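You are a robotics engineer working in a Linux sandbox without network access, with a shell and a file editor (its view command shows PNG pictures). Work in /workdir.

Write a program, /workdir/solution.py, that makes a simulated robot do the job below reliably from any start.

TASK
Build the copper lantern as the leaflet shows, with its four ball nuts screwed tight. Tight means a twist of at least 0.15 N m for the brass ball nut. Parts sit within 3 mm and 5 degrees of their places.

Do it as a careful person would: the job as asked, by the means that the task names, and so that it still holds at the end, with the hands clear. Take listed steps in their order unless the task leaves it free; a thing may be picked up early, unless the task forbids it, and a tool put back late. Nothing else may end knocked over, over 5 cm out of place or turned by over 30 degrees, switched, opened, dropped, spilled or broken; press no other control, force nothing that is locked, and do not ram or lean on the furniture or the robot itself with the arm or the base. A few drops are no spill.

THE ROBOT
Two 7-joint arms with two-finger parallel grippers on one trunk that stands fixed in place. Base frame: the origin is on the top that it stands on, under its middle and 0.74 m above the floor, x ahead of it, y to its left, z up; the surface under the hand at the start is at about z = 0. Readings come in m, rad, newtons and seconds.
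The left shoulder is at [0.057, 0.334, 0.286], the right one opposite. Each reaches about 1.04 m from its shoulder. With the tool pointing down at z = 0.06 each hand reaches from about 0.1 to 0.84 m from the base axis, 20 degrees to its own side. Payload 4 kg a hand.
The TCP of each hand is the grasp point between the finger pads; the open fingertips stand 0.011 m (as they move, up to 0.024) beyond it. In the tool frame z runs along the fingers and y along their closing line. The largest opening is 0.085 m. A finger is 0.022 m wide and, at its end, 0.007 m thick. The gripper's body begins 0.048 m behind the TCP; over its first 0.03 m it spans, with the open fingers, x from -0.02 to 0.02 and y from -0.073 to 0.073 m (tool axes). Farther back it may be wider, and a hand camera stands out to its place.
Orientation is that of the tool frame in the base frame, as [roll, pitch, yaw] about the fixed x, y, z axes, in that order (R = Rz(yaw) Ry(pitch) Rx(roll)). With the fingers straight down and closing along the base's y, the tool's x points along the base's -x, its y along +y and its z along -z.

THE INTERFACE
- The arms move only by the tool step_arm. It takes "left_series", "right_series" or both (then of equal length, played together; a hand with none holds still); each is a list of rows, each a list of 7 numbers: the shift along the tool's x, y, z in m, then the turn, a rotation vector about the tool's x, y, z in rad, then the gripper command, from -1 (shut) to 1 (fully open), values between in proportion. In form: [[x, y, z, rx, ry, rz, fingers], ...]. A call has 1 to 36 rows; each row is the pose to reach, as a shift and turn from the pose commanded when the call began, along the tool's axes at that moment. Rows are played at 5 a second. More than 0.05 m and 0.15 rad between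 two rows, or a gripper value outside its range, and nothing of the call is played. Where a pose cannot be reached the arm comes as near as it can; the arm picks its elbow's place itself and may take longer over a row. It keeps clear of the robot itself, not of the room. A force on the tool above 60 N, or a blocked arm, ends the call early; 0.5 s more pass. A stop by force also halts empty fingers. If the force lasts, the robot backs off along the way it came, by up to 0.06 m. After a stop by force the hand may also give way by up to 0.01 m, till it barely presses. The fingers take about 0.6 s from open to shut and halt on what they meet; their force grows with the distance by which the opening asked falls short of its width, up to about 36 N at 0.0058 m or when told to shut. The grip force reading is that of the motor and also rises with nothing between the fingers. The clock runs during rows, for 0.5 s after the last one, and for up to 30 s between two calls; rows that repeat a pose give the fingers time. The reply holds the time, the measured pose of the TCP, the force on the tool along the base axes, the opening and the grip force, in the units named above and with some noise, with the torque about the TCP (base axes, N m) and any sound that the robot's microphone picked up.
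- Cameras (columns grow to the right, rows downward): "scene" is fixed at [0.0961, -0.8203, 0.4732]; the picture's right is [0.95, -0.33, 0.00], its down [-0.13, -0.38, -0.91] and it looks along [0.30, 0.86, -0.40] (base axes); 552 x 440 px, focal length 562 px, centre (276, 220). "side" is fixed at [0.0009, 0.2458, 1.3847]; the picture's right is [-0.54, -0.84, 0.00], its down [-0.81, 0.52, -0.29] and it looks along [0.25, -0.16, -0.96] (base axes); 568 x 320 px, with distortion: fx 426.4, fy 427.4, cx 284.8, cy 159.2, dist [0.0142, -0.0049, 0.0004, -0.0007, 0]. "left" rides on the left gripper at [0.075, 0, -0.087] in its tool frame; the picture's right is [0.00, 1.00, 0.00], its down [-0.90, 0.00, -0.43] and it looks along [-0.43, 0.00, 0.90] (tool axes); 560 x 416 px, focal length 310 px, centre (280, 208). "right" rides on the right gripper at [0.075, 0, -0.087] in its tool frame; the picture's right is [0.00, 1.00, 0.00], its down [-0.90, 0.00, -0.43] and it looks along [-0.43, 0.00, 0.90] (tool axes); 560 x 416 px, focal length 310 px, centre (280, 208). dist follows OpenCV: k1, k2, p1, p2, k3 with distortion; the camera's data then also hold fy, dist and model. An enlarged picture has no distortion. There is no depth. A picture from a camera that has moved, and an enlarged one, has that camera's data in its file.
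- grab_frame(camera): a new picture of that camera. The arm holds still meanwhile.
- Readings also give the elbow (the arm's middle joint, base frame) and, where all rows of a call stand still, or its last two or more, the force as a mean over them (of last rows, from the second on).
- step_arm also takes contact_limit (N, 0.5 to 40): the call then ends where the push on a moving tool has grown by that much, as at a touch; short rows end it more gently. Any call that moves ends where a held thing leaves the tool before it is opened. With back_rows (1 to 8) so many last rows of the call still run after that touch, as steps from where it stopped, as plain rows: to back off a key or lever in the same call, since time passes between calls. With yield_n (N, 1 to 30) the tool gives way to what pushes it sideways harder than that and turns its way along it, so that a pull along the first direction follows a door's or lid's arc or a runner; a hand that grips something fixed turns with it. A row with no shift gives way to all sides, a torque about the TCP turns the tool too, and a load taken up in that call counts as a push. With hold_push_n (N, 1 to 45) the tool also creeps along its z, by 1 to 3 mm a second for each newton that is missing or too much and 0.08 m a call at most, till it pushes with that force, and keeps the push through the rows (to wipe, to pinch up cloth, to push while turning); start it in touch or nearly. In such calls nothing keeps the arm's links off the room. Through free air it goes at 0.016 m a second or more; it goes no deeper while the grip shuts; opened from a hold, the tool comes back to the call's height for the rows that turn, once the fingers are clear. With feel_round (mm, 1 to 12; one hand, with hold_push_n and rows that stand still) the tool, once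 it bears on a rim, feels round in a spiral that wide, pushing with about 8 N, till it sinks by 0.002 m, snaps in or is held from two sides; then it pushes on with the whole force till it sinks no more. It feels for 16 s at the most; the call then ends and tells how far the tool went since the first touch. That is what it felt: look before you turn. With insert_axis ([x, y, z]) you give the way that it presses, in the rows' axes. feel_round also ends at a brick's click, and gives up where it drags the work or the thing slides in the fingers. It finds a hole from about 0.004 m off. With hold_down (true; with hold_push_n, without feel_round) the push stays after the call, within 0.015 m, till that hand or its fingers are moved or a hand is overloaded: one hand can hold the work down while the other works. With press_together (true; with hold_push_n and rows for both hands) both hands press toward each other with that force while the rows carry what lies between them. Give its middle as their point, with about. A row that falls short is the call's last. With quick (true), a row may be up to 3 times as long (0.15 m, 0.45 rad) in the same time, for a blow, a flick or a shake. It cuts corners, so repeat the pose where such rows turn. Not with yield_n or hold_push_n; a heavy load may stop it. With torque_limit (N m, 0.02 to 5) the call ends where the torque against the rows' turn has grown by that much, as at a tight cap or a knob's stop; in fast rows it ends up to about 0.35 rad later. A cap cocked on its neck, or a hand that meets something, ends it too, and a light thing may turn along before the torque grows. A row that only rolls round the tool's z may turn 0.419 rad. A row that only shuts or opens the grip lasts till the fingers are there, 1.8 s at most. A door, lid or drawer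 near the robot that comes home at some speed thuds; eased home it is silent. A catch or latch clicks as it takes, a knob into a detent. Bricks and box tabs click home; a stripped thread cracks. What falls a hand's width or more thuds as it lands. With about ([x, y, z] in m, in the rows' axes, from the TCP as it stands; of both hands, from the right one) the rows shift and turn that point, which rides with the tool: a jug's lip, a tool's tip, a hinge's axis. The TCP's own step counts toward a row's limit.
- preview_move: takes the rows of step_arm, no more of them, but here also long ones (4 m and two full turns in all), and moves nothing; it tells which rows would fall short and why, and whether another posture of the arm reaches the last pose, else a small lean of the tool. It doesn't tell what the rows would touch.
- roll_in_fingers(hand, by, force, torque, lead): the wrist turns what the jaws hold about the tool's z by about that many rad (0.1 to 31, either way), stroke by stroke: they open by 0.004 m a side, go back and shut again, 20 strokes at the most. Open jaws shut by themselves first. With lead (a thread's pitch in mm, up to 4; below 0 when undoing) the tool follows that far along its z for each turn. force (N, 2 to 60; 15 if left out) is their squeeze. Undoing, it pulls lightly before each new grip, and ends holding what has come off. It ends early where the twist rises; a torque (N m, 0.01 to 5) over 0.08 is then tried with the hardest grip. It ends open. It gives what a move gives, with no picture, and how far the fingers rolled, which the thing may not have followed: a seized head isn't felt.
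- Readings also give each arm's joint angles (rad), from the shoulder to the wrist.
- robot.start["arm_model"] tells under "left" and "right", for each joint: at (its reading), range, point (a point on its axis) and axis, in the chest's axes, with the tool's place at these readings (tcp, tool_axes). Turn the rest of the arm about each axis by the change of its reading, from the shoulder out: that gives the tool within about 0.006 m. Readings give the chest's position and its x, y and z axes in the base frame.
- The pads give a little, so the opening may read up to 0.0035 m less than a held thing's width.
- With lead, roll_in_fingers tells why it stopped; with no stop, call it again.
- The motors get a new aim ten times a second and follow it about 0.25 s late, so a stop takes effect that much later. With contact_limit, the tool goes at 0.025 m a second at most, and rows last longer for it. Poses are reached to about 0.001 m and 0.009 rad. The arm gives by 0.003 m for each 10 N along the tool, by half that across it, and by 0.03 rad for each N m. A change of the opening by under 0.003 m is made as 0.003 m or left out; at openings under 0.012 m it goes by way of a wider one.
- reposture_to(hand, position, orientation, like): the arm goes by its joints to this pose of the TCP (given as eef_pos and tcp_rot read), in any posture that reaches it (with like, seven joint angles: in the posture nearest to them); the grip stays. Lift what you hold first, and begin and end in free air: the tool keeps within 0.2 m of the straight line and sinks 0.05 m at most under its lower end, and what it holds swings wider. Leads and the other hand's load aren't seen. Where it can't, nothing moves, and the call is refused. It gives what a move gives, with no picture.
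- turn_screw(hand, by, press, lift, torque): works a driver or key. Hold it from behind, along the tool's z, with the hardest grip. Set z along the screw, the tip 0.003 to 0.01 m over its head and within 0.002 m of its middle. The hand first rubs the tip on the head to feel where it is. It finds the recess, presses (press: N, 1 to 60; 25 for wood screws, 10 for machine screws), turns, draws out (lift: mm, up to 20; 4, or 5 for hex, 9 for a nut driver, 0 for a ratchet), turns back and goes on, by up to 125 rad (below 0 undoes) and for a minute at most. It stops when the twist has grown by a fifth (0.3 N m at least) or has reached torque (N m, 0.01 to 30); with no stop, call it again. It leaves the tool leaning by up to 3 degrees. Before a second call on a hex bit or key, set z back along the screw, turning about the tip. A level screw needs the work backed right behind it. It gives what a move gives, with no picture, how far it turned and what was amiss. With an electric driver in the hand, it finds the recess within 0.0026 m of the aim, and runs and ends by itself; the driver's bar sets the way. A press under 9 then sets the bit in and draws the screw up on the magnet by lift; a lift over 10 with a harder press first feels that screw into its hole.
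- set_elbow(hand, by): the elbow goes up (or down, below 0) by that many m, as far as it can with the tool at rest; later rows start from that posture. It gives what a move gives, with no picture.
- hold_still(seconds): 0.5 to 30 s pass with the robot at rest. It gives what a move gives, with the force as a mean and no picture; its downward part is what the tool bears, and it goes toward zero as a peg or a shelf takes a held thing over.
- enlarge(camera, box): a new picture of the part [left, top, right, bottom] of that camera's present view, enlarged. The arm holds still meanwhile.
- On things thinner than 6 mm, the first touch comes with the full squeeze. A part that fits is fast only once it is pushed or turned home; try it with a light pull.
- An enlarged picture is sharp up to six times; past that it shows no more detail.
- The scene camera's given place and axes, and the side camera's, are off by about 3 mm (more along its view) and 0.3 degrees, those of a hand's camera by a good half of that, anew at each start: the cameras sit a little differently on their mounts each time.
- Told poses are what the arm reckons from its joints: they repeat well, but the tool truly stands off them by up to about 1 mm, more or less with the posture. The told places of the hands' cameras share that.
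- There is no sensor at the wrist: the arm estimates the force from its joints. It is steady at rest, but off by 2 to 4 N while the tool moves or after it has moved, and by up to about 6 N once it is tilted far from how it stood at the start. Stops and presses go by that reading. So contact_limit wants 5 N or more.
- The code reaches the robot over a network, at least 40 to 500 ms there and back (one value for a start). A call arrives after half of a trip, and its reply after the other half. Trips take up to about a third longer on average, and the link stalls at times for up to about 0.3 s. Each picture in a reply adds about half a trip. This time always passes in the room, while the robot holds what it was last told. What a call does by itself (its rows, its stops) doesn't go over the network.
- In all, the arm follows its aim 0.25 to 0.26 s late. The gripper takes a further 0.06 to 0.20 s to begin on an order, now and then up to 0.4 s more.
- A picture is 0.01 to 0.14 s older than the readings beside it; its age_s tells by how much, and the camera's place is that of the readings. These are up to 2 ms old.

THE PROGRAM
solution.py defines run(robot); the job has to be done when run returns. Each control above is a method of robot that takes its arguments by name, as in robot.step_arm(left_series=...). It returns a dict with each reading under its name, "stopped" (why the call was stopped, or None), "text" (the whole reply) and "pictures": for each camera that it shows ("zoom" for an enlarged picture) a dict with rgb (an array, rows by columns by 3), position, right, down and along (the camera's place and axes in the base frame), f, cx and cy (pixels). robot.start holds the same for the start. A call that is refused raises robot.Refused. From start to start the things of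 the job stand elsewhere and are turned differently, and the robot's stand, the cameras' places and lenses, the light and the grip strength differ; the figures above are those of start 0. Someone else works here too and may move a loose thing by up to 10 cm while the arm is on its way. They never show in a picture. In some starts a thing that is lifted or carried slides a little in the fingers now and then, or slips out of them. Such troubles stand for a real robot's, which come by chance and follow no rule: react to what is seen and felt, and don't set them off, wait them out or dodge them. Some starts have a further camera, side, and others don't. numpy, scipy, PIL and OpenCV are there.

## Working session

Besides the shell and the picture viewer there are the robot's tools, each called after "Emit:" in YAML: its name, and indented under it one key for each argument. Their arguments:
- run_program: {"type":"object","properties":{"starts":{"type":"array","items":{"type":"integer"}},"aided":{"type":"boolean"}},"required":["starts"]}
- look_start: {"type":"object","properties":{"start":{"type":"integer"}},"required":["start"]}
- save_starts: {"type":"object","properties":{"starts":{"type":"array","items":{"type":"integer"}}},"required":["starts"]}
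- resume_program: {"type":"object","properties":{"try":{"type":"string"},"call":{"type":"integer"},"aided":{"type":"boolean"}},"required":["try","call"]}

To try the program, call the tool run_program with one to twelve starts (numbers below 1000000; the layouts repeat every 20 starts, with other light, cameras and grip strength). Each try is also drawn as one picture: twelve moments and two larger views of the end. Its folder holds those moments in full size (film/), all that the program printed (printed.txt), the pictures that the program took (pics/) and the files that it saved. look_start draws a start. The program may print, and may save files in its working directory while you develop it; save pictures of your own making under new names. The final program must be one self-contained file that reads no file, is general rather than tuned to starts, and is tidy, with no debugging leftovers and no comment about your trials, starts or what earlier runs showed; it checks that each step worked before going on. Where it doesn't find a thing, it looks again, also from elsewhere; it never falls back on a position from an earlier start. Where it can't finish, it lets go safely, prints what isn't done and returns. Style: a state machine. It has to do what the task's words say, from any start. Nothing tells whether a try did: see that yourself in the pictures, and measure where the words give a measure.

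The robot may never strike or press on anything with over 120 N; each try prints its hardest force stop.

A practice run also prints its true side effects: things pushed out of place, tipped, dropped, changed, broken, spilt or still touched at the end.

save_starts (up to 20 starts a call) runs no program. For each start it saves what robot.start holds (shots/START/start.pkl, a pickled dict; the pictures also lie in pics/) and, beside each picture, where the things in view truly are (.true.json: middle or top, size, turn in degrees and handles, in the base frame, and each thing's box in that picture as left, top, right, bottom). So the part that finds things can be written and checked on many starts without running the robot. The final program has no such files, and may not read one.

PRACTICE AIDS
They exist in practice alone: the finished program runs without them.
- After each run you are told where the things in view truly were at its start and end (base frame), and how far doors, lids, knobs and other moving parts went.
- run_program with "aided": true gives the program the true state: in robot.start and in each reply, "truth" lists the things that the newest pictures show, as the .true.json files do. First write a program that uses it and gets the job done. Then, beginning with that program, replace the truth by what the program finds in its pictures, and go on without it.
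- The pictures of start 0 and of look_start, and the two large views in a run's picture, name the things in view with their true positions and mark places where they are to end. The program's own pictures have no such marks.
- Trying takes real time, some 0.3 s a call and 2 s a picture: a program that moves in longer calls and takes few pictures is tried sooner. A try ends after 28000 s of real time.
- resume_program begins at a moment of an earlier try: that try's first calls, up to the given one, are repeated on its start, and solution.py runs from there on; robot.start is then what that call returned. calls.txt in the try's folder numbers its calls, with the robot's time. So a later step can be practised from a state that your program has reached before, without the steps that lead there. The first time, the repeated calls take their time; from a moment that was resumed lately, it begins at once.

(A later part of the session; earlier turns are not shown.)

```bash
cd /workdir; wc -l src/*; cat w/mk.sh; cat src/a_geometry.py src/b_models.py
```

```text
   83 src/a_geometry.py
  200 src/b_models.py
  305 src/c_vision.py
  212 src/d_arm.py
  318 src/e_world.py
  312 src/f_machine.py
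 1430 total
#!/bin/bash
# mk.sh [final | run call [extra.py]]
cd /workdir
if [ "$1" = final ]; then cat src/[a-z]_*.py > solution.py
else cat src/[a-z]_*.py w/harness.py > solution.py
  [ -n "$2" ] && echo "_RESUME=('$1',$2)" >> solution.py
  [ -n "$3" ] && cat $3 >> solution.py
fi
python3 -m py_compile solution.py && rm -rf __pycache__
"""Builds the copper lantern with two arms, guided by the hand cameras."""
import enum
import functools
import itertools

import cv2
import numpy as np
from scipy import ndimage
from scipy.optimize import least_squares
from scipy.spatial import ConvexHull
from scipy.spatial.transform import Rotation

MM = 0.001
UP = np.array([0.0, 0.0, 1.0])
QUARTERS = [k * np.pi / 2 for k in range(4)]


class Trouble(Exception):
    """A step did not work out; the state machine decides how to go on."""


# ---------------------------------------------------------------- poses (4 x 4)

def pose(position=(0, 0, 0), turn=(0, 0, 0)):
    T = np.eye(4)
    T[:3, :3] = Rotation.from_rotvec(np.array(turn, float)).as_matrix()
    T[:3, 3] = position
    return T


def upright(x=0.0, y=0.0, z=0.0, yaw=0.0):
    return pose((x, y, z), (0, 0, yaw))


def inv(T):
    out = np.eye(4)
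    out[:3, :3] = T[:3, :3].T
    out[:3, 3] = -T[:3, :3].T @ T[:3, 3]
    return out


def apply(T, points):
    return np.asarray(points, float) @ T[:3, :3].T + T[:3, 3]


def shifted(T, by):
    out = T.copy()
    out[:3, 3] += by
    return out


def raised(T, by):
    return shifted(T, UP * by)


def turn_of(T):
    return Rotation.from_matrix(T[:3, :3]).as_rotvec()


def yaw_of(T):
    return np.arctan2(T[1, 0] - T[0, 1], T[0, 0] + T[1, 1])


def tilt_of(T):
    return np.arccos(np.clip(T[2, 2], -1, 1))


def wrap(angle, period=2 * np.pi):
    return (angle + period / 2) % period - period / 2


def norm(v):
    return np.linalg.norm(v, axis=-1)


def unit(v):
    return v / np.maximum(norm(v), 1e-12)[..., None]


def apart(A, B):
    """Level distance between two poses."""
    return norm(A[:2, 3] - B[:2, 3])


# ---------------------------------------------------------------- models (drawn in mm)

class Solid:
    """A convex body, for clearances and for what hides what."""

    def __init__(self, corners):
        self.corners = np.array(corners, float) * MM
        hull = ConvexHull(self.corners)
        planes = np.unique(hull.equations.round(6), axis=0)
        self.normals, self.offsets = planes[:, :3], planes[:, 3]
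        self.triangles = self.corners[hull.simplices]

    def gap(self, points):
        """Distance of points from the body (never too large), below 0 inside."""
        return (points @ self.normals.T + self.offsets).max(axis=-1)

    def hides(self, eye, points, grown):
        """Which points the body, grown by a margin, hides from the eye."""
        start = self.normals @ eye + self.offsets - grown
        slope = (points - eye) @ self.normals.T
        cross = -start / np.where(np.abs(slope) < 1e-9, 1e-9, slope)
        enter = np.where(slope < -1e-9, cross, 0).max(axis=1)
        leave = np.where(slope < -1e-9, 1, cross).min(axis=1)
        return enter < np.minimum(leave, 1)

    def skin(self, spacing):
        points = []
        for a, b, c in self.triangles:
            n = int(max(norm(b - a), norm(c - a), norm(c - b)) / spacing) + 1
            i, j = np.triu_indices(n + 1)
            points.append(a + np.outer(i / n, b - a) + np.outer((j - i) / n, c - a))
        points = np.vstack(points)
        return points[np.unique((points / spacing).round(), axis=0, return_index=True)[1]]


def block(half_x, half_y, low, high, at=(0, 0)):
    return Solid([(at[0] + x, at[1] + y, z)
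                  for x in (-half_x, half_x) for y in (-half_y, half_y) for z in (low, high)])


def drum(radius, low, high, at=(0, 0), top_at=None):
    angles = np.arange(16) * np.pi / 8
    return Solid([(x + radius * np.cos(a), y + radius * np.sin(a), z)
                  for a in angles for z, (x, y) in ((low, at), (high, top_at or at))])


# An edge is a row per sample: point, tangent and, for the outline of a round body, its radius.

def line(a, b, count, radius=0.0):
    a, b = np.array(a, float), np.array(b, float)
    points = a + np.outer((np.arange(count) + 0.5) / count, b - a)
    return np.c_[points * MM, np.tile(unit(b - a), (count, 1)), np.full(count, radius * MM)]


def ring(radius, z, count, at=(0, 0)):
    a = (np.arange(count) + 0.5) * 2 * np.pi / count
    points = np.c_[at[0] + radius * np.cos(a), at[1] + radius * np.sin(a), np.full(count, z)]
    return np.c_[points * MM, -np.sin(a), np.cos(a), np.zeros((count, 2))]


def rectangle(half_x, half_y, z, counts, at=(0, 0)):
    x, y = at
    return np.vstack(
        [line((x - half_x, y + s * half_y, z), (x + half_x, y + s * half_y, z), counts[0]) for s in (-1, 1)]
        + [line((x + s * half_x, y - half_y, z), (x + s * half_x, y + half_y, z), counts[1]) for s in (-1, 1)])


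def tube(radius, low, high, count, at=(0, 0)):
    return np.vstack([line((*at, low), (*at, high), count, s * radius) for s in (-1, 1)])


def dome(radius, z, count):
    edge = ring(0, z, count)
    edge[:, 6] = radius * MM
    return edge


def round_spots(radius, z, count=4):
    return ring(radius, z, count)[:, :3]


class Shape:
    """Outline, bodies and colour of one kind of thing. Its origin is the middle of its foot.

    `bold` edges show from afar and `fine` ones only from near by. `period` is the turn about z
    after which it looks the same (0 if round). `spots` are points that show its `colour`.
    """

    def __init__(self, name, bold, fine, solids, period=0.0, colour=None, spots=None, stored_at=0):
        self.name, self.solids, self.period = name, solids, period
        self.bold, self.edges = np.vstack(bold), np.vstack(bold + fine)
        self.colour, self.spots = colour, spots
        self.stored_at = stored_at * MM
        self.corners = np.vstack([s.corners for s in solids])
        self.radius = norm(self.corners[:, :2]).max()
        self.height = self.corners[:, 2].max()
        self.middle = UP * self.height / 2


RODS = [(52, 52), (-52, 52), (-52, -52), (52, -52)]
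ROD_TIPS = [edge for at in RODS for edge in (ring(2, 145, 12, at), tube(3, 135.5, 143, 5, at))]

BASE = Shape(
    "lantern base",
    [rectangle(68, 68, 25, (10, 10)), ring(19.5, 25, 12)]
    + [rectangle(43.1, 3.5, 25, (6, 1), (0, s)) for s in (-52, 52)]
    + [rectangle(3.5, 43.1, 25, (1, 6), (s, 0)) for s in (-52, 52)],
    [rectangle(68, 68, 25, (16, 16)), rectangle(68, 68, 0, (8, 8)), ring(19.5, 25, 28)]
    + [rectangle(43.1, 3.5, 25, (8, 2), (0, s)) for s in (-52, 52)]
    + [rectangle(3.5, 43.1, 25, (2, 8), (s, 0)) for s in (-52, 52)]
    + [tube(2.8, 32, 132, 12, at) for at in RODS] + ROD_TIPS,
    [block(68, 68, 0, 25)] + [drum(3, 25, 145, at) for at in RODS],
    np.pi / 2, "walnut", np.vstack([round_spots(26, 25), round_spots(42, 25, 6)]))

HOLDER = Shape(
    "candle holder",
    [ring(23.6, 36, 32)],
    [ring(23.6, 36, 28), ring(21.25, 36, 48), ring(23.6, 25, 40), ring(18.3, 6, 40), ring(18.3, 0, 40)],
    [drum(23.6, 25, 36), drum(18.3, 0, 6), drum(6, 6, 25)],
    0, "copper", round_spots(15, 33, 6))

TEA_LIGHT = Shape(
    "tea light",
    [ring(19, 19, 32)], [ring(19, 19, 48), ring(19, 0, 40), tube(19, 3, 16, 4)], [drum(19, 0, 19)],
    0, "white", round_spots(12, 19, 6))

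POST = Shape(
    "post",
    [ring(7.5, 100, 12), ring(4, 100, 8), tube(7.2, 10, 90, 6)],
    [ring(7.5, 100, 32), ring(4.1, 100, 20), tube(7.2, 6, 94, 20), ring(7.5, 0, 40)],
    [drum(7.4, 0, 100)],
    0, "metal", np.array([(0, 0, z * MM) for z in (30, 50, 70, 85)]), stored_at=10)

PANE = Shape(
    "pane",
    [rectangle(41.9, 2.3, 110, (10, 1))]
    + [line((x, y, 20), (x, y, 106), 3) for x in (-41.9, 41.9) for y in (-2.3, 2.3)],
    [rectangle(41.9, 2.3, 110, (14, 10)), rectangle(41.9, 2.3, 0, (4, 10))]
    + [line((x, y, 3), (x, y, 107), 14) for x in (-41.9, 41.9) for y in (-2.3, 2.3)],
    [block(41.9, 2.3, 0, 110)],
    np.pi, "metal", np.array([(0, 0, z * MM) for z in (40, 60, 80, 100)]), stored_at=6)

FRAME = Shape(
    "top frame",
    [rectangle(66, 66, 10, (10, 10)), rectangle(37.1, 37.1, 10, (6, 6))] + [ring(4.5, 10, 4, at) for at in RODS],
    [rectangle(66, 66, 10, (22, 22)), rectangle(37.1, 37.1, 10, (14, 14)), rectangle(66, 66, 0, (10, 10))]
    + [ring(4.9, 10, 12, at) for at in RODS],
    [block(66, 15, 0, 10, (0, s)) for s in (-51, 51)] + [block(15, 66, 0, 10, (s, 0)) for s in (-51, 51)],
    np.pi / 2, "walnut", round_spots(58, 10, 8), stored_at=12)

NUT = Shape(
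    "ball nut",
    [ring(12.8, 14, 24)], [ring(12.8, 14, 56), ring(12.8, 0, 48), tube(12.9, 2, 12, 4), dome(9, 14, 32)],
    [drum(12.7, 0, 14), drum(6.3, 14, 20.3)],
    0, "brass", np.vstack([round_spots(5, 20, 3), round_spots(9.5, 14, 5)]), stored_at=10)

ROOF = Shape(
    "roof",
    [rectangle(39, 39, 6.5, (8, 8)), ring(6, 73, 6)]
    + [line((x, y, 7), (x / 5, y / 5, 46), 3) for x in (-39, 39) for y in (-39, 39)],
    [rectangle(39, 39, 6.5, (18, 18)), ring(6, 73, 24), tube(9, 57, 69, 6)],
    [Solid([(x, y, z) for x in (-39, 39) for y in (-39, 39) for z in (4, 6.5)] + [(0, 0, 55)]),
     drum(9, 55, 71), drum(6, 71, 73)],
    np.pi / 2, "copper", round_spots(30, 18, 8))

POST_RACK = Shape("post rack", [rectangle(52, 104.5, 10, (10, 18))], [], [block(52, 104.5, 0, 10)], np.pi)
PANE_RACK = Shape("pane rack", [rectangle(55, 100, 19, (10, 18))], [], [block(55, 100, 0, 19)], np.pi)
FRAME_REST = Shape("frame rest", [rectangle(8, 36, 12, (1, 14))], [], [block(8, 60, 0, 12)], np.pi)

# The robot's own stand: two arm pedestals with their shoulders, and the camera mast.
STAND = ([drum(49, 0, 220, (60, y)) for y in (-330, 330)] + [drum(62, 220, 340, (60, y)) for y in (-330, 330)]
         + [drum(59, 0, 85), block(98, 34, 83, 108, (-17, 0)), drum(23, 100, 800, (2, 0), (-180, 0))])


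def fingertip_reach(opening):
    """How far the fingertips stand beyond the TCP; the fingers swing forward as they shut."""
    return np.sqrt(0.057 ** 2 - (opening / 2 - 0.006) ** 2) - 0.033


def finger_solids(opening):
    half, tip = opening / 2 / MM, fingertip_reach(opening) / MM
    elbow = 63 + 10 * half / 42.5
    pad = [(half, tip), (half + 7.5, tip), (half + 14, tip - 7), (half + 14, tip - 38), (half, tip - 38)]
    link = [(half, tip - 37), (half + 20, tip - 35), (half + 31, tip - 44), (elbow, -62), (elbow, -86), (4, -86)]
    return [Solid([(x, side * y, z) for x in (-width, width) for y, z in outline])
            for side in (-1, 1) for width, outline in ((11, pad), (20, link))]


HAND_BODY = [block(20, 42, -100, -48), drum(39, -180, -96), block(12, 16, -121, -79, (-43, 0)),
             block(18, 14, -119, -79, (83, 0)), block(17, 7, -128, -97, (52, 0)),
             block(25, 47, -168, -135, (59, 0)), drum(47, -360, -180)]


@functools.cache
def hand_skin(opening_mm):
    """Points all over the hand and wrist, in the tool frame."""
    return np.vstack([s.skin(0.005) for s in finger_solids(opening_mm * MM)]
                     + [s.skin(0.009) for s in HAND_BODY[:-1]] + [HAND_BODY[-1].skin(0.02)])
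```

```bash
cd /workdir; cat src/c_vision.py
```

```text
# ---------------------------------------------------------------- vision

def camera_pose(picture):
    axes = np.column_stack([picture[k] for k in ("right", "down", "along")])
    return pose(picture["position"], Rotation.from_matrix(axes).as_rotvec())


class Lens:
    """One hand camera: its told mount, and the mounting error and colour cast found for it."""

    def __init__(self, picture, tool):
        self.mount = inv(tool) @ camera_pose(picture)
        self.f, self.size = picture["f"], np.array(picture["rgb"].shape[1::-1])
        self.error = np.eye(4)
        self.table_colours = []


class View:
    """One picture of a hand camera, with the hand's pose at that moment."""

    def __init__(self, picture, lens, opening):
        self.lens, self.rgb, self.told = lens, picture["rgb"], camera_pose(picture)
        self.tool = self.told @ inv(lens.mount)
        self.f, self.centre = picture["f"], np.array([picture["cx"], picture["cy"]]) - 0.5
        self.size = np.array(self.rgb.shape[1::-1])
        self.smooth = cv2.GaussianBlur(self.rgb.astype(np.float32), (0, 0), 0.8)
        self.fields = {}
        self.clear = np.zeros(self.rgb.shape[:2], np.uint8)
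        self.clear[3:-3, 3:-3] = 1
        for solid in finger_solids(opening):
            corners = apply(inv(lens.mount @ lens.error), solid.corners)
            corners = corners[:, None] + np.array([(1, 1, 0), (1, -1, 0), (-1, 1, 0), (-1, -1, 0)]) * 2 * MM
            outline = cv2.convexHull(self.pixels(corners).reshape(-1, 2).astype(np.int32))
            cv2.fillConvexPoly(self.clear, outline, 0)

    @property
    def camera(self):
        return self.told @ self.lens.error

    def pixels(self, seen):
        """Pixels of points that are given in the camera's frame."""
        return seen[..., :2] / np.maximum(seen[..., 2:], 0.01) * self.f + self.centre

    def project(self, points):
        return self.pixels(apply(inv(self.camera), points))

    def scale(self, point):
        """Pixels per metre at a point."""
        return self.f / max(apply(inv(self.camera), point)[2], 0.03)

    def sample(self, layer, pixels):
        index = np.clip((pixels + 0.5).astype(np.int32), 0, self.size - 1)
        return layer[index[..., 1], index[..., 0]]

    def shows(self, pixels):
        return self.sample(self.clear, pixels) > 0

    def tints(self):
        """Red, blue and lightness of each pixel, against the table's own."""
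        red, green, blue = np.log(self.smooth + 4).transpose(2, 0, 1)
        tints = np.dstack([red - green, blue - green, green])
        greenish = (tints[..., 0] < 0.03) & (tints[..., 1] < 0) & (green > 4) & (self.clear > 0)
        if greenish.mean() > 0.2:
            self.lens.table_colours.append(np.median(tints[greenish], axis=0))
        if not self.lens.table_colours:
            return tints - np.median(tints[self.clear > 0], axis=0)
        return tints - np.median(self.lens.table_colours, axis=0)

    def colour(self, name):
        if name not in self.fields:
            red, blue, light = self.tints.transpose(2, 0, 1)
            glint = (light > 0.4) & (red > 0.05)
            self.fields[name] = {
                "table": (np.abs(red) < 0.08) & (np.abs(blue) < 0.09) & (light > -1.2) & (light < 0.45),
                "white": (light > 0.3) & (red < 0.2) & (blue > -0.07),
                "walnut": (red > 0.2) & (blue > -0.3) & (light < 0.4),
                "copper": (red > 0.3) | glint,
                "brass": (blue < -0.25) & (red < 0.5) | glint,
                "metal": (red > 0.3) | (blue < -0.3) | glint}[name]
        return self.fields[name]

    def edge_field(self, blur):
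        """Edge direction as a complex number of twice its angle, spread over `blur` pixels."""
        blur = round(max(blur, 0.7) * 2) / 2
        if blur not in self.fields:
            dx, dy = (cv2.Sobel(self.smooth, cv2.CV_32F, *d, scale=1 / 8) for d in ((1, 0), (0, 1)))
            power = (dx * dx + dy * dy).sum(axis=2)
            field = np.dstack([(dx * dx - dy * dy).sum(axis=2), 2 * (dx * dy).sum(axis=2)]) / (power + 30)[..., None]
            field = cv2.GaussianBlur(field, (0, 0), blur) * self.clear[..., None] * np.hypot(1, blur / 1.5)
            self.fields[blur] = field[..., 0] + 1j * field[..., 1]
        return self.fields[blur]

    def trace(self, edges, poses):
        """Pixels, unit normals and camera-frame points of model edges, for a stack of poses."""
        seen = inv(self.camera) @ poses
        points = edges[:, :3] @ seen[:, :3, :3].transpose(0, 2, 1) + seen[:, None, :3, 3]
        tangents = edges[:, 3:6] @ seen[:, :3, :3].transpose(0, 2, 1)
        rounded = edges[:, 6] != 0
        if rounded.any():
            centre, axis, radius = points[:, rounded], tangents[:, rounded], edges[rounded, 6:]
            across = centre - axis * (centre * axis).sum(axis=-1, keepdims=True)
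            sine = np.minimum(np.abs(radius) / np.maximum(norm(across), 1e-6)[..., None], 1)
            points[:, rounded] += (radius * np.sqrt(1 - sine ** 2) * unit(np.cross(axis, centre))
                                   - np.abs(radius) * sine * unit(across))
        along = unit(tangents[..., :2] * points[..., 2:] - points[..., :2] * tangents[..., 2:])
        return self.pixels(points), along[..., ::-1] * (1, -1), points

    def unhidden(self, points, bodies):
        """Which camera-frame points show; bodies are (solids, pose, margin)."""
        shown = self.shows(self.pixels(points))
        for solids, T, margin in bodies:
            to_body = inv(T) @ self.camera
            for solid in solids:
                shown[shown] = ~solid.hides(to_body[:3, 3], apply(to_body, points[shown]), margin)
        return shown

    def nearest_edges(self, pixels, normals, reach):
        """Distance in pixels along each normal to the likeliest edge, and whether there is one."""
        steps = np.arange(-np.ceil(reach) - 1.5, np.ceil(reach) + 1.6, 0.5)
        profile = 0
        for aside in (-1.5, 0, 1.5):
            at = (pixels + normals[:, ::-1] * (aside, -aside))[:, None] + normals[:, None] * steps[:, None]
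            profile += cv2.remap(self.smooth, at.astype(np.float32), None, cv2.INTER_CUBIC,
                                 borderMode=cv2.BORDER_REPLICATE) / 3
        slope = norm(profile[:, 2:] - profile[:, :-2])
        before, here, after, steps = slope[:, :-2], slope[:, 1:-1], slope[:, 2:], steps[2:-2]
        merit = ((here > before) & (here >= after) & (here > 2.5)) * np.sqrt(here) * np.exp(-(steps / reach) ** 2 * 1.5)
        best = np.arange(len(pixels)), merit.argmax(axis=1)
        bend = np.minimum(before[best] - 2 * here[best] + after[best], -1e-6)
        return steps[best[1]] + 0.25 * (before[best] - after[best]) / bend, merit[best] > 0


class Match:
    """A fitted pose, the share of its visible edges that the pictures confirm, and their number."""

    def __init__(self, T, share, count):
        self.T, self.share, self.count = T, share, count


def own_body(shape, T):
    return shape.solids, T, -0.4 * MM


def visible_edges(view, shape, edges, T, others):
    return edges[view.unhidden(view.trace(edges, T[None])[2][0], [own_body(shape, T)] + others)]


def edge_scores(view, edges, poses, blur):
    """How well a picture's edges bear out each pose."""
    field = view.edge_field(blur * view.scale(poses[len(poses) // 2, :3, 3]))
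    scores = []
    for part in np.array_split(poses, len(poses) * len(edges) // 200000 + 1):
        pixels, normals, _ = view.trace(edges, part)
        shown = view.shows(pixels).mean(axis=1)
        agree = (view.sample(field, pixels) * (normals[..., 0] - 1j * normals[..., 1]) ** 2).real
        scores.append(agree.mean(axis=1) / np.maximum(shown, 0.6))
    return np.concatenate(scores)


def moved_about(pivot, moves, T):
    """T after each move (shift and turn, in the axes of the pivot)."""
    steps = np.tile(np.eye(4), (len(moves), 1, 1))
    steps[:, :3, :3] = Rotation.from_rotvec(moves[:, 3:]).as_matrix()
    steps[:, :3, 3] = moves[:, :3]
    return pivot @ steps @ (inv(pivot) @ T)


def fit(shape, start, views, doubt, others=(), pivot=None, first=None, reach=2 * MM, edges=None):
    """Pulls the model's edges onto the pictures' edges.

    `start` is the expected pose and `doubt` its uncertainty (three shifts, three turns) about
    `pivot`. The search begins at the move `first` from there and looks `reach` far.
    """
    pivot = pose(start[:3, 3]) if pivot is None else pivot
    edges = shape.edges if edges is None else edges
    move = np.zeros(6) if first is None else np.array(first, float)
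    probes, doubt = np.vstack([np.zeros(6), np.eye(6) * 1e-5]), np.array(doubt, float)
    for turn, width in enumerate((reach, reach * 0.7, reach * 0.4, 0.6 * MM, 0.5 * MM, 0.5 * MM)):
        T = moved_about(pivot, move[None], start)[0]
        if turn in (0, 3):
            shown = [(view, visible_edges(view, shape, edges, T, list(others))) for view in views]
            shown = [(view, rows) for view, rows in shown if len(rows) > 5]
            if not shown:
                return Match(T, 0.0, 0)
        slopes, misses, noise, spread, found = [], [], [], [], []
        for view, rows in shown:
            pixels, normals, points = view.trace(rows, moved_about(pivot, move + probes, start))
            scale = view.f / np.maximum(points[0, :, 2], 0.03)
            miss, hit = view.nearest_edges(pixels[0], normals[0], max(width * np.median(scale), 2.0))
            slopes.append(((pixels[1:] - pixels[0]) * normals[0]).sum(axis=2).T / 1e-5)
            misses.append(miss)
            found.append(hit)
            noise.append(0.3 + 0.1 * MM * scale)
            spread.append(np.maximum(0.4 * width * scale, noise[-1]))
        slopes, misses, noise, spread, found = map(np.concatenate, (slopes, misses, noise, spread, found))
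        step = np.zeros(6)
        for _ in range(4):
            weights = found / (1 + ((misses - slopes @ step) / spread) ** 2) / noise ** 2 * min(1, 40 / len(misses))
            step = np.linalg.solve((slopes.T * weights) @ slopes + np.diag(doubt ** -2.0),
                                   (slopes.T * weights) @ misses - move / doubt ** 2)
        move += step
    confirmed = found & (np.abs(misses - slopes @ step) < 2.2 * noise)
    return Match(moved_about(pivot, move[None], start)[0], confirmed.mean(), len(confirmed))


def peaks(points, scores, spacing, count):
    """Indices of the best scores whose points lie at least `spacing` apart."""
    scores, chosen = scores.copy(), []
    while len(chosen) < count and len(scores) and scores.max() > -np.inf:
        chosen.append(scores.argmax())
        scores[norm(points - points[chosen[-1]]) < spacing] = -np.inf
    return chosen


def locate(shape, start, views, spans, doubt, others=(), pivot=None, step=1.0 * MM, edges=None):
    """Searches a grid of moves within `spans` of a pose, and fits the most promising ones."""
    pivot = pose(start[:3, 3]) if pivot is None else pivot
    edges = shape.edges if edges is None else edges
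    lever = norm(apply(start, edges[:, :3]) - pivot[:3, 3]).max()
    steps = np.array([step] * 3 + [1.5 * step / lever] * 3)
    counts = np.round(np.array(spans) / steps).astype(int)
    grid = np.stack(np.meshgrid(*(np.arange(-n, n + 1) for n in counts)), axis=-1).reshape(-1, 6)
    poses, scores = moved_about(pivot, grid * steps, start), np.zeros(len(grid))
    for view in views:
        rows = visible_edges(view, shape, edges, start, list(others))
        if len(rows) > 5:
            scores += edge_scores(view, rows[::len(rows) // 120 + 1], poses, 0.6 * step) * len(rows)
    matches = [fit(shape, start, views, doubt, others, pivot, grid[k] * steps, 1.3 * step, edges)
               for k in peaks(grid, scores, 1.9, 4)]
    return max(matches, key=lambda m: m.share * np.sqrt(m.count))


def resting_doubt(shape):
    """Uncertainty of a thing that stands on something level."""
    return [0.02, 0.02, 1.0 * MM, 0.003, 0.003, 0.3 if shape.period else 1e-6]


def best_of(values, needed):
    """Mean of the `needed` best values over the views (rows)."""
    return np.sort(values, axis=0)[-needed:].mean(axis=0)


def colour_share(view, shape, T, others=()):
    """Share of the shape's spots that have its colour; None where they don't show."""
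    spots = apply(inv(view.camera) @ T, shape.spots)
    shown = view.unhidden(spots, list(others))
    if shown.mean() < 0.5:
        return None
    return view.sample(view.colour(shape.colour), view.pixels(spots[shown])).mean()


def detect(shape, views, places, others=(), count=1):
    """Looks for upright things of a shape with their feet at the given places; the best come first."""
    needed, votes = min(2, len(views)), []
    for view in views:
        pixels = view.project(places[:, None] + shape.spots)
        votes.append((view.sample(view.colour(shape.colour), pixels) & view.shows(pixels)).mean(axis=1))
    places = places[best_of(np.array(votes), needed) > 0.7]
    yaws = np.arange(0, shape.period, 4.5 * MM / shape.radius) if shape.period else [0]
    poses = np.tile([upright(yaw=a) for a in yaws], (len(places), 1, 1, 1))
    poses[..., :3, 3] = places[:, None]
    scores = np.zeros((len(views), *poses.shape[:2]))
    for k, view in enumerate(views):
        near = view.shows(view.project(places + UP * shape.bold[0, 2]))
        if near.any():
            scores[k, near] = edge_scores(view, shape.bold, poses[near].reshape(-1, 4, 4), 1.5 * MM).reshape(
                -1, len(yaws))
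    scores = best_of(scores, needed)
    proposals = [poses[k, scores[k].argmax()] for k in peaks(places, scores.max(axis=1), 0.012, 3 * count + 5)]
    matches = []
    for T in proposals:
        good = [v for v in views if (colour_share(v, shape, T, others) or 0) > 0.5]
        good = sorted(good, key=lambda v: apart(v.camera, T))[:3]
        if len(good) >= needed:
            matches.append(fit(shape, T, good, resting_doubt(shape), others, reach=3 * MM))
    places = np.array([m.T[:3, 3] for m in matches])
    return [matches[k] for k in peaks(places, np.array([m.share for m in matches]), 0.02, count + 3)]



def calibrate(lens, views, T):
    """Finds a camera's mounting error from views of the base under several headings."""
    marks = np.array([(x, y, z) for x, y in RODS for z in (25, 145)]) * MM
    for spans, doubt in (((6 * MM, 6 * MM, 0, 0, 0, 0.04), 0.02), ((0,) * 6, 0.01)):
        matches = [locate(BASE, T, [view], spans, [0.01, 0.01, 0.004, doubt, doubt, 0.1], step=1.5 * MM)
                   for view in views]
        seen = [(view, view.project(apply(m.T, marks))) for view, m in zip(views, matches) if m.share > 0.5]
        if len(seen) < 3:
            raise Trouble("the base did not show well enough to check the camera")

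        def misses(x):
            lens.error = pose(x[:3], x[3:6])
            points = apply(T @ pose(x[6:9], x[9:]), marks)
            sizes = [(view.project(points) - pixels).ravel() / view.scale(T[:3, 3]) for view, pixels in seen]
            return np.r_[np.concatenate(sizes) / (0.4 * MM), x[:3] / (2 * MM), x[3:6] / 0.004,
                         (x[8] + T[2, 3]) / (0.2 * MM), x[9:11] / 0.002]

        x = least_squares(misses, np.zeros(12), x_scale=1e-3, loss="soft_l1").x
        if np.median(np.abs(misses(x))) > 1.5:
            lens.error = np.eye(4)
            raise Trouble("the views of the base disagree")
        T = upright(*apply(T, x[6:9])[:2], 0, yaw_of(T) + x[11])
    return T
```

```bash
cd /workdir; cat src/d_arm.py; cat w/harness.py
```

```text
# ---------------------------------------------------------------- arms

UPPER_ARM, FOREARM, HAND_LENGTH = 0.4208, 0.3143, 0.31
WIDEST = 0.085
LONGEST_CALL = 36
SETTLING_ROWS = 4


def tool_pose(position, heading, lean=0.0):
    """Fingers down, the camera standing out toward `heading`, the fingers leaning that way too."""
    return upright(*position, heading) @ pose(turn=(np.pi, 0, 0)) @ pose(turn=(0, lean, 0))


def heading_of(tool):
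    return np.arctan2(tool[0, 1], -tool[1, 1])


def lean_of(tool):
    return np.arctan2(tool[2, 0], -tool[2, 2])


def blend(start, end, share):
    return shifted(start @ pose(turn=share * turn_of(inv(start) @ end)), share * (end - start)[:3, 3])


def straight(start, end, stride=0.04):
    """Poses along the straight way from one pose to another."""
    count = int(max(norm((end - start)[:3, 3]) / stride, norm(turn_of(inv(start) @ end)) / 0.12)) + 1
    return [blend(start, end, k / count) for k in range(1, count + 1)]


def nearest_on(path, T):
    """The pose on a path that lies nearest to T."""
    options = []
    for a, b in zip(path, path[1:]):
        way = b[:3, 3] - a[:3, 3]
        options.append(blend(a, b, np.clip((T - a)[:3, 3] @ way / max(way @ way, 1e-12), 0, 1)))
    return min(options, key=lambda option: mismatch(option, T))


def mismatch(A, B):
    """One length for how far two poses differ in place and turn."""
    return norm(A[:3, 3] - B[:3, 3]) + 0.1 * norm(turn_of(inv(A) @ B))


class Arm:
    """One arm with its gripper and camera. `at` is the measured pose and `aim` the commanded one."""

    def __init__(self, robot, side):
        self.robot, self.side = robot, side
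        self.sign = 1 if side == "left" else -1
        self.shoulder = np.array([0.057, 0.334 * self.sign, 0.286])
        self.read(robot.start)
        self.aim, self.asked = self.at, WIDEST
        self.lens = Lens(robot.start["pictures"][side], self.at)
        self.parking = tool_pose((0.33, 0.55 * self.sign, 0.38), -self.sign * (np.pi / 2 - 0.2))

    def read(self, reply):
        turn = Rotation.from_euler("xyz", reply[self.side + "_tcp_rot"]).as_rotvec()
        self.at = pose(reply[self.side + "_eef_pos"], turn)
        self.opening = reply[self.side + "_grip_width"]
        self.joints = np.array(reply[self.side + "_joint angles"])
        return reply

    # ------------------------------------------------------------ reach

    def posture(self, tool):
        """Joint angles for a pose with the elbow on top, and the span from shoulder to wrist."""
        wrist = tool[:3, 3] - HAND_LENGTH * tool[:3, 2] - self.shoulder
        azimuth, span = np.arctan2(wrist[1], wrist[0]), norm(wrist)
        elbow = np.arccos(np.clip((span ** 2 - UPPER_ARM ** 2 - FOREARM ** 2) / (2 * UPPER_ARM * FOREARM), -1, 1))
        lift = np.arccos(wrist[2] / span) - np.arctan2(FOREARM * np.sin(elbow), UPPER_ARM + FOREARM * np.cos(elbow))
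        hand = inv(upright(yaw=azimuth) @ pose(turn=(0, lift + elbow, 0))) @ tool
        swivel = wrap(np.arctan2(hand[1, 2], hand[0, 2]), np.pi)
        hand = upright(yaw=-swivel) @ hand
        bend, roll = np.arctan2(hand[0, 2], hand[2, 2]), np.arctan2(-hand[1, 0], -hand[1, 1])
        return np.array([-azimuth, lift, 0, elbow, swivel, bend, roll]) * ([self.sign, 1] * 4)[:7], span

    def strain(self, tool):
        """How near a pose comes to the arm's limits: 0 at ease, infinite out of reach."""
        joints, span = self.posture(tool)
        spare = np.array([(span - 0.252) / 0.03, (0.722 - span) / 0.04, (1.95 - abs(joints[5])) / 0.3,
                          (2.85 - abs(joints[6])) / 0.4, (1.3 - abs(joints[4])) / 0.8, (2.1 - abs(joints[0])) / 0.3])
        return np.inf if spare.min() < 0 else (np.maximum(1 - spare, 0) ** 2).sum()

    def way(self, start, end):
        """A path through free air that keeps off the shoulder and never winds the wrist past its stop."""
        ends = []
        for tool in (start, end):
            x, y, _ = tool[:3, 3] - HAND_LENGTH * tool[:3, 2] - self.shoulder
            azimuth = np.arctan2(y, x)
            ends.append((np.hypot(x, y), azimuth, tool[2, 3], wrap(heading_of(tool) - azimuth), lean_of(tool)))
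        first, last = np.array(ends)
        sweep, nearest = last[1] - first[1], min(first[0], last[0], 0.32)

        def between(share):
            radius, azimuth, z, twist, lean = first + (last - first) * share
            radius = max(radius * np.cos(sweep / 2) / max(np.cos((share - 0.5) * sweep), 1e-3), nearest)
            tool = tool_pose((0, 0, z), azimuth + twist, lean)
            tool[:2, 3] = self.shoulder[:2] + radius * np.array([np.cos(azimuth), np.sin(azimuth)])
            return shifted(tool, HAND_LENGTH * tool[:3, 2] * (1, 1, 0))

        for count in itertools.count(2, 2):
            shares = np.linspace(0, 1, count + 1)[1:-1]
            path = [between(s - np.sin(2 * np.pi * s) / (4 * np.pi)) for s in shares] + [end]
            steps = [inv(a) @ b for a, b in zip([start] + path, path)]
            if all(norm(D[:3, 3]) < 0.047 and norm(turn_of(D)) < 0.145 for D in steps) or count > 200:
                return path

    def can_follow(self, stations):
        """Asks the robot whether the arm gets through these poses, one after the other."""
        ways = [self.way(a, b) for a, b in zip([self.aim] + stations, stations)]
        path = [T for way in ways for T in way[::-(len(way) // (LONGEST_CALL // len(ways)) + 1)][::-1]]
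        try:
            reply = self.robot.preview_move(**{self.side + "_series": self.rows(path)})
        except self.robot.Refused:
            return True
        return "every row is in reach" in reply["text"]

    # ------------------------------------------------------------ moves

    def rows(self, path):
        steps = [inv(self.aim) @ T for T in path]
        return [[*D[:3, 3].tolist(), *turn_of(D).tolist(), 2 * self.asked / WIDEST - 1] for D in steps]

    def play(self, path, **options):
        """Follows a list of poses; returns why the arm stopped early, or None."""
        while path:
            rows = list(itertools.takewhile(lambda row: norm(row[3:6]) < 3, self.rows(path[:LONGEST_CALL])))
            played, path = [self.aim] + path[:len(rows)], path[len(rows):]
            reply = self.read(self.robot.step_arm(**{self.side + "_series": rows}, **options))
            self.aim = nearest_on(played, self.at) if reply["stopped"] else played[-1]
            if mismatch(self.aim, self.at) > 0.012:
                self.aim = self.at
                return reply["stopped"] or "the arm fell short"
            if reply["stopped"]:
                return reply["stopped"]
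        return None

    def follow(self, path, **options):
        stop = self.play(path, **options)
        if stop:
            raise Trouble(f"{self.side} arm: {stop}")

    def settle_at(self, tool):
        """At rest in free air the tool follows its aim closely, so what remains is a slip in `aim`."""
        slip = mismatch(self.aim, self.at)
        self.aim = blend(self.aim, self.at, 1 if slip > 2 * MM else 0.3)
        if slip > 2 * MM:
            self.follow(straight(self.aim, tool) + [tool] * SETTLING_ROWS)

    def swing(self, tool):
        """Goes through free air and comes to rest."""
        self.follow(self.way(self.aim, tool) + [tool] * SETTLING_ROWS)
        self.settle_at(tool)

    def slide(self, tool, stride=0.03):
        """Goes straight and comes to rest."""
        self.follow(straight(self.aim, tool, stride) + [tool] * SETTLING_ROWS)
        self.settle_at(tool)

    def nudge(self, by):
        self.follow([shifted(self.aim, by)] * SETTLING_ROWS)

    def feel(self, path, force):
        """Follows a path until the hand meets this force; returns whether it did."""
        stop = self.play(path + path[-1:] * SETTLING_ROWS, contact_limit=force)
        if stop and "as much as was asked" not in stop:
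            raise Trouble(f"{self.side} arm: {stop}")
        return bool(stop)

    def rise_to(self, z):
        """Goes straight up, gently at first."""
        if z > self.aim[2, 3] + 0.002:
            eased = raised(self.aim, min(z - self.aim[2, 3], 0.016))
            self.follow(straight(self.aim, eased, 0.0045) + straight(eased, raised(eased, z - eased[2, 3]), 0.025))

    def grip(self, opening):
        self.asked = opening
        self.follow([self.aim] * 4)

    def park(self):
        """Goes out of the other arm's way, and puts the elbow back on top."""
        if mismatch(self.aim, self.parking) < 0.01:
            return
        self.asked = WIDEST
        self.swing(self.parking)
        if np.abs(self.joints - self.posture(self.parking)[0]).max() > 0.6:
            self.unwind()

    def unwind(self):
        self.read(self.robot.reposture_to(
            hand=self.side, position=self.parking[:3, 3].tolist(), like=self.posture(self.parking)[0].tolist(),
            orientation=Rotation.from_matrix(self.parking[:3, :3]).as_euler("xyz").tolist()))
        self.read(self.robot.hold_still(seconds=1))
        self.aim = self.at

    def look(self, points=None, margin=0.01):
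        """A picture of the hand camera, enlarged round some points if they are given."""
        whole = self.lens.size
        corner, size = np.zeros(2), whole
        if points is not None:
            seen = apply(inv(self.at @ self.lens.mount @ self.lens.error), points)
            depths = np.maximum(seen[:, 2:], 0.03)
            low = np.clip(((seen[:, :2] - margin) / depths).min(axis=0) * self.lens.f + whole / 2, 0, whole)
            high = np.clip(((seen[:, :2] + margin) / depths).max(axis=0) * self.lens.f + whole / 2, 0, whole)
            size = whole * np.clip(((high - low) / whole).max(), 1 / 5, 1)
            corner = np.clip((low + high - size) / 2, 0, whole - size)
        reply = self.robot.enlarge(camera=self.side, box=[round(v) for v in (*corner, *(corner + size))])
        return View(reply["pictures"]["zoom"], self.lens, self.opening)

# ================= dev harness (never part of the final program)
import pickle as _pk, os as _os, time as _time, traceback as _tb, glob as _glob
np.set_printoptions(precision=2, suppress=True, linewidth=200)
_LOG = []
def _log(*a):
    _LOG.append(' '.join(map(str, a)))
    if _ECHO[0]: print(_LOG[-1])
    else:
        with open('log.txt', 'a') as f: f.write(_LOG[-1] + '\n')
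_ECHO = [False]
_SHARED = {k: v for k, v in globals().items() if isinstance(v, Shape)}
_SHARED.update({'job%d' % i: j for i, j in enumerate(LEAFLET)})
class _P(_pk.Pickler):
    def persistent_id(s, o):
        if isinstance(o, (_Rec, _Replay)): return 'robot'
        if isinstance(o, (Shape, Job)):
            for k, v in _SHARED.items():
                if v is o: return k
        if isinstance(o, State): return 'state:' + o.name
        if isinstance(o, type) and o.__name__ in globals() and globals()[o.__name__] is o: return 'class:' + o.__name__
class _U(_pk.Unpickler):
    def persistent_load(s, k):
        if k.startswith('class:'): return globals()[k[6:]]
        return s.robot if k == 'robot' else State[k[6:]] if k.startswith('state:') else _SHARED[k]
def _load(path, robot):
    u = _U(open(path, 'rb')); u.robot = robot; return u.load()
class _Rec:
    def __init__(s, robot, n=0): s.r, s.n, s.start, s.Refused, s.clock = robot, n, robot.start, robot.Refused, 0; s.save(robot.start, 'start', {})
    def save(s, r, name, kw):
        r = dict(r); r['pictures'] = {k: {**p, 'rgb': cv2.imencode('.png', p['rgb'])[1]} for k, p in (r.get('pictures') or {}).items()}
        with open('rec.pkl', 'ab') as f: _pk.dump((s.n, name, r), f)
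    def __getattr__(s, name):
        def call(**kw):
            s.n += 1
            try: r = getattr(s.r, name)(**kw)
            except s.Refused as e:
                _log('  #%d REFUSED %s %s' % (s.n, name, e)); s.save({'refused': str(e)}, name, kw); raise
            s.clock = r.get('clock', s.clock); s.save(r, name, kw)
            if name in ('roll_in_fingers', 'preview_move') or r.get('stopped') or 'sound' in r['text'] or 'heard' in r['text']:
                t = [l for l in r['text'].split('\n') if not l.startswith(('left_', 'right_', 'chest', 'clock', 'left joints', 'right joints'))]
                if t != ['every row is in reach']: _log('  #%d %s: %s' % (s.n, name, ' | '.join(t).replace('; the commanded pose now lies on the row\'s line, as far along as the tool got', '')[:420]))
            return r
        return call
class _Replay:
    class Refused(Exception): pass
    def __init__(s, folder, n=None):
        s.items = {}; f = open(folder + '/rec.pkl', 'rb'); s.clock = 0
        try:
            while True: k, name, r = _pk.load(f); s.items[k] = (name, r)
        except EOFError: pass
        s.n = min(s.items) if n is None else n; s.start = s.get(min(s.items))
    def get(s, k):
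        r = dict(s.items[k][1]); r['pictures'] = {c: {**p, 'rgb': cv2.imdecode(p['rgb'], 1)} for c, p in r['pictures'].items()}; return r
    def __getattr__(s, name):
        def call(**kw):
            k = s.n + 1
            while k in s.items and s.items[k][0] != name and s.items[k][0] in ('step_arm', 'preview_move'): k += 1
            if k not in s.items: raise KeyboardInterrupt('end of record')
            if s.items[k][0] != name: return s.get(max(j for j in s.items if j <= s.n and s.items[j][0] == name))
            s.n = k; r = s.get(k); s.clock = r.get('clock', s.clock)
            if 'refused' in r: raise s.Refused(r['refused'])
            return r
        return call
_DEPTH = [0]; _ROBOT = [None]; _FITS = []
def _watch(fn, quiet=False):
    def g(*a, **k):
        _DEPTH[0] += 1
        try: m = fn(*a, **k)
        finally: _DEPTH[0] -= 1
        if not _DEPTH[0] and not quiet:
            shape, start, views = a[:3]; A = views[0].tool[:3, :3]
            _log('  #%d %s %s %.2f/%d d' % (_ROBOT[0].n, fn.__name__, shape.name, m.share, m.count), A.T @ (m.T - start)[:3, 3] * 1e3, A.T @ start[:3, :3] @ turn_of(inv(start) @ m.T) * 1e3)
            if _ECHO[0]: _FITS.append((_ROBOT[0].n, shape, start, views, m, a, k))
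        return m
    return g
fit, locate, detect = _watch(fit), _watch(locate), _watch(detect, True)
def _drive(builder, state, robot, save=True, until=None):
    _ROBOT[0] = robot
    while state is not State.DONE:
        if save:
            _os.makedirs('ck', exist_ok=True); room = builder.world.room
            if room is not None: builder.world.room = room.astype(np.float16) if state is State.CHOOSE else None
            _P(open('ck/%04d_%s.pkl' % (robot.n, state.name), 'wb')).dump((builder, state)); builder.world.room = room
        p = builder.plan
        _log('#%d t=%.0f %s' % (robot.n, robot.clock, state.name), *([builder.job.shape.name, p.arm.side, 'cost %.1f lean %.0f' % (p.cost, np.degrees(lean_of(p.grip))), 'staging' * (p.seat is None), p.thing.T[:3, 3] * 1e3] if state is State.APPROACH else []))
        if until and until(builder, state): return state
        state = builder.step(state)
    return state
def _restore(folder, call, robot):
    files = sorted(_glob.glob(folder + '/ck/%04d_*.pkl' % call), key=_os.path.getmtime); builder, state = _load(files[-1], robot)
    if builder.world.room is None:
        fs = [f for f in sorted(_glob.glob(folder + '/ck/*_CHOOSE.pkl')) if int(_os.path.basename(f)[:4]) <= call]
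        if fs: builder.world.room = _load(fs[-1], robot)[0].world.room
    for k, v in Builder.__new__(Builder).__dict__.items(): builder.__dict__.setdefault(k, v)
    return builder, state
_print = print
def print(*a):
    _print(*a)
    if not _ECHO[0]:
        with open('log.txt', 'a') as f: f.write('>> ' + ' '.join(map(str, a)) + '\n')
def run(robot):
    resume = globals().get('_RESUME')
    rec = _Rec(robot, resume[1] if resume else 0)
    builder, state = _restore('/workdir/runs/' + resume[0], resume[1], rec) if resume else (Builder(rec), State.SURVEY)
    try:
        if '_experiment' in globals(): _ROBOT[0] = rec; return _experiment(builder, state, rec)
        _drive(builder, state, rec)
    except Exception:
        _log(_tb.format_exc()); raise
```

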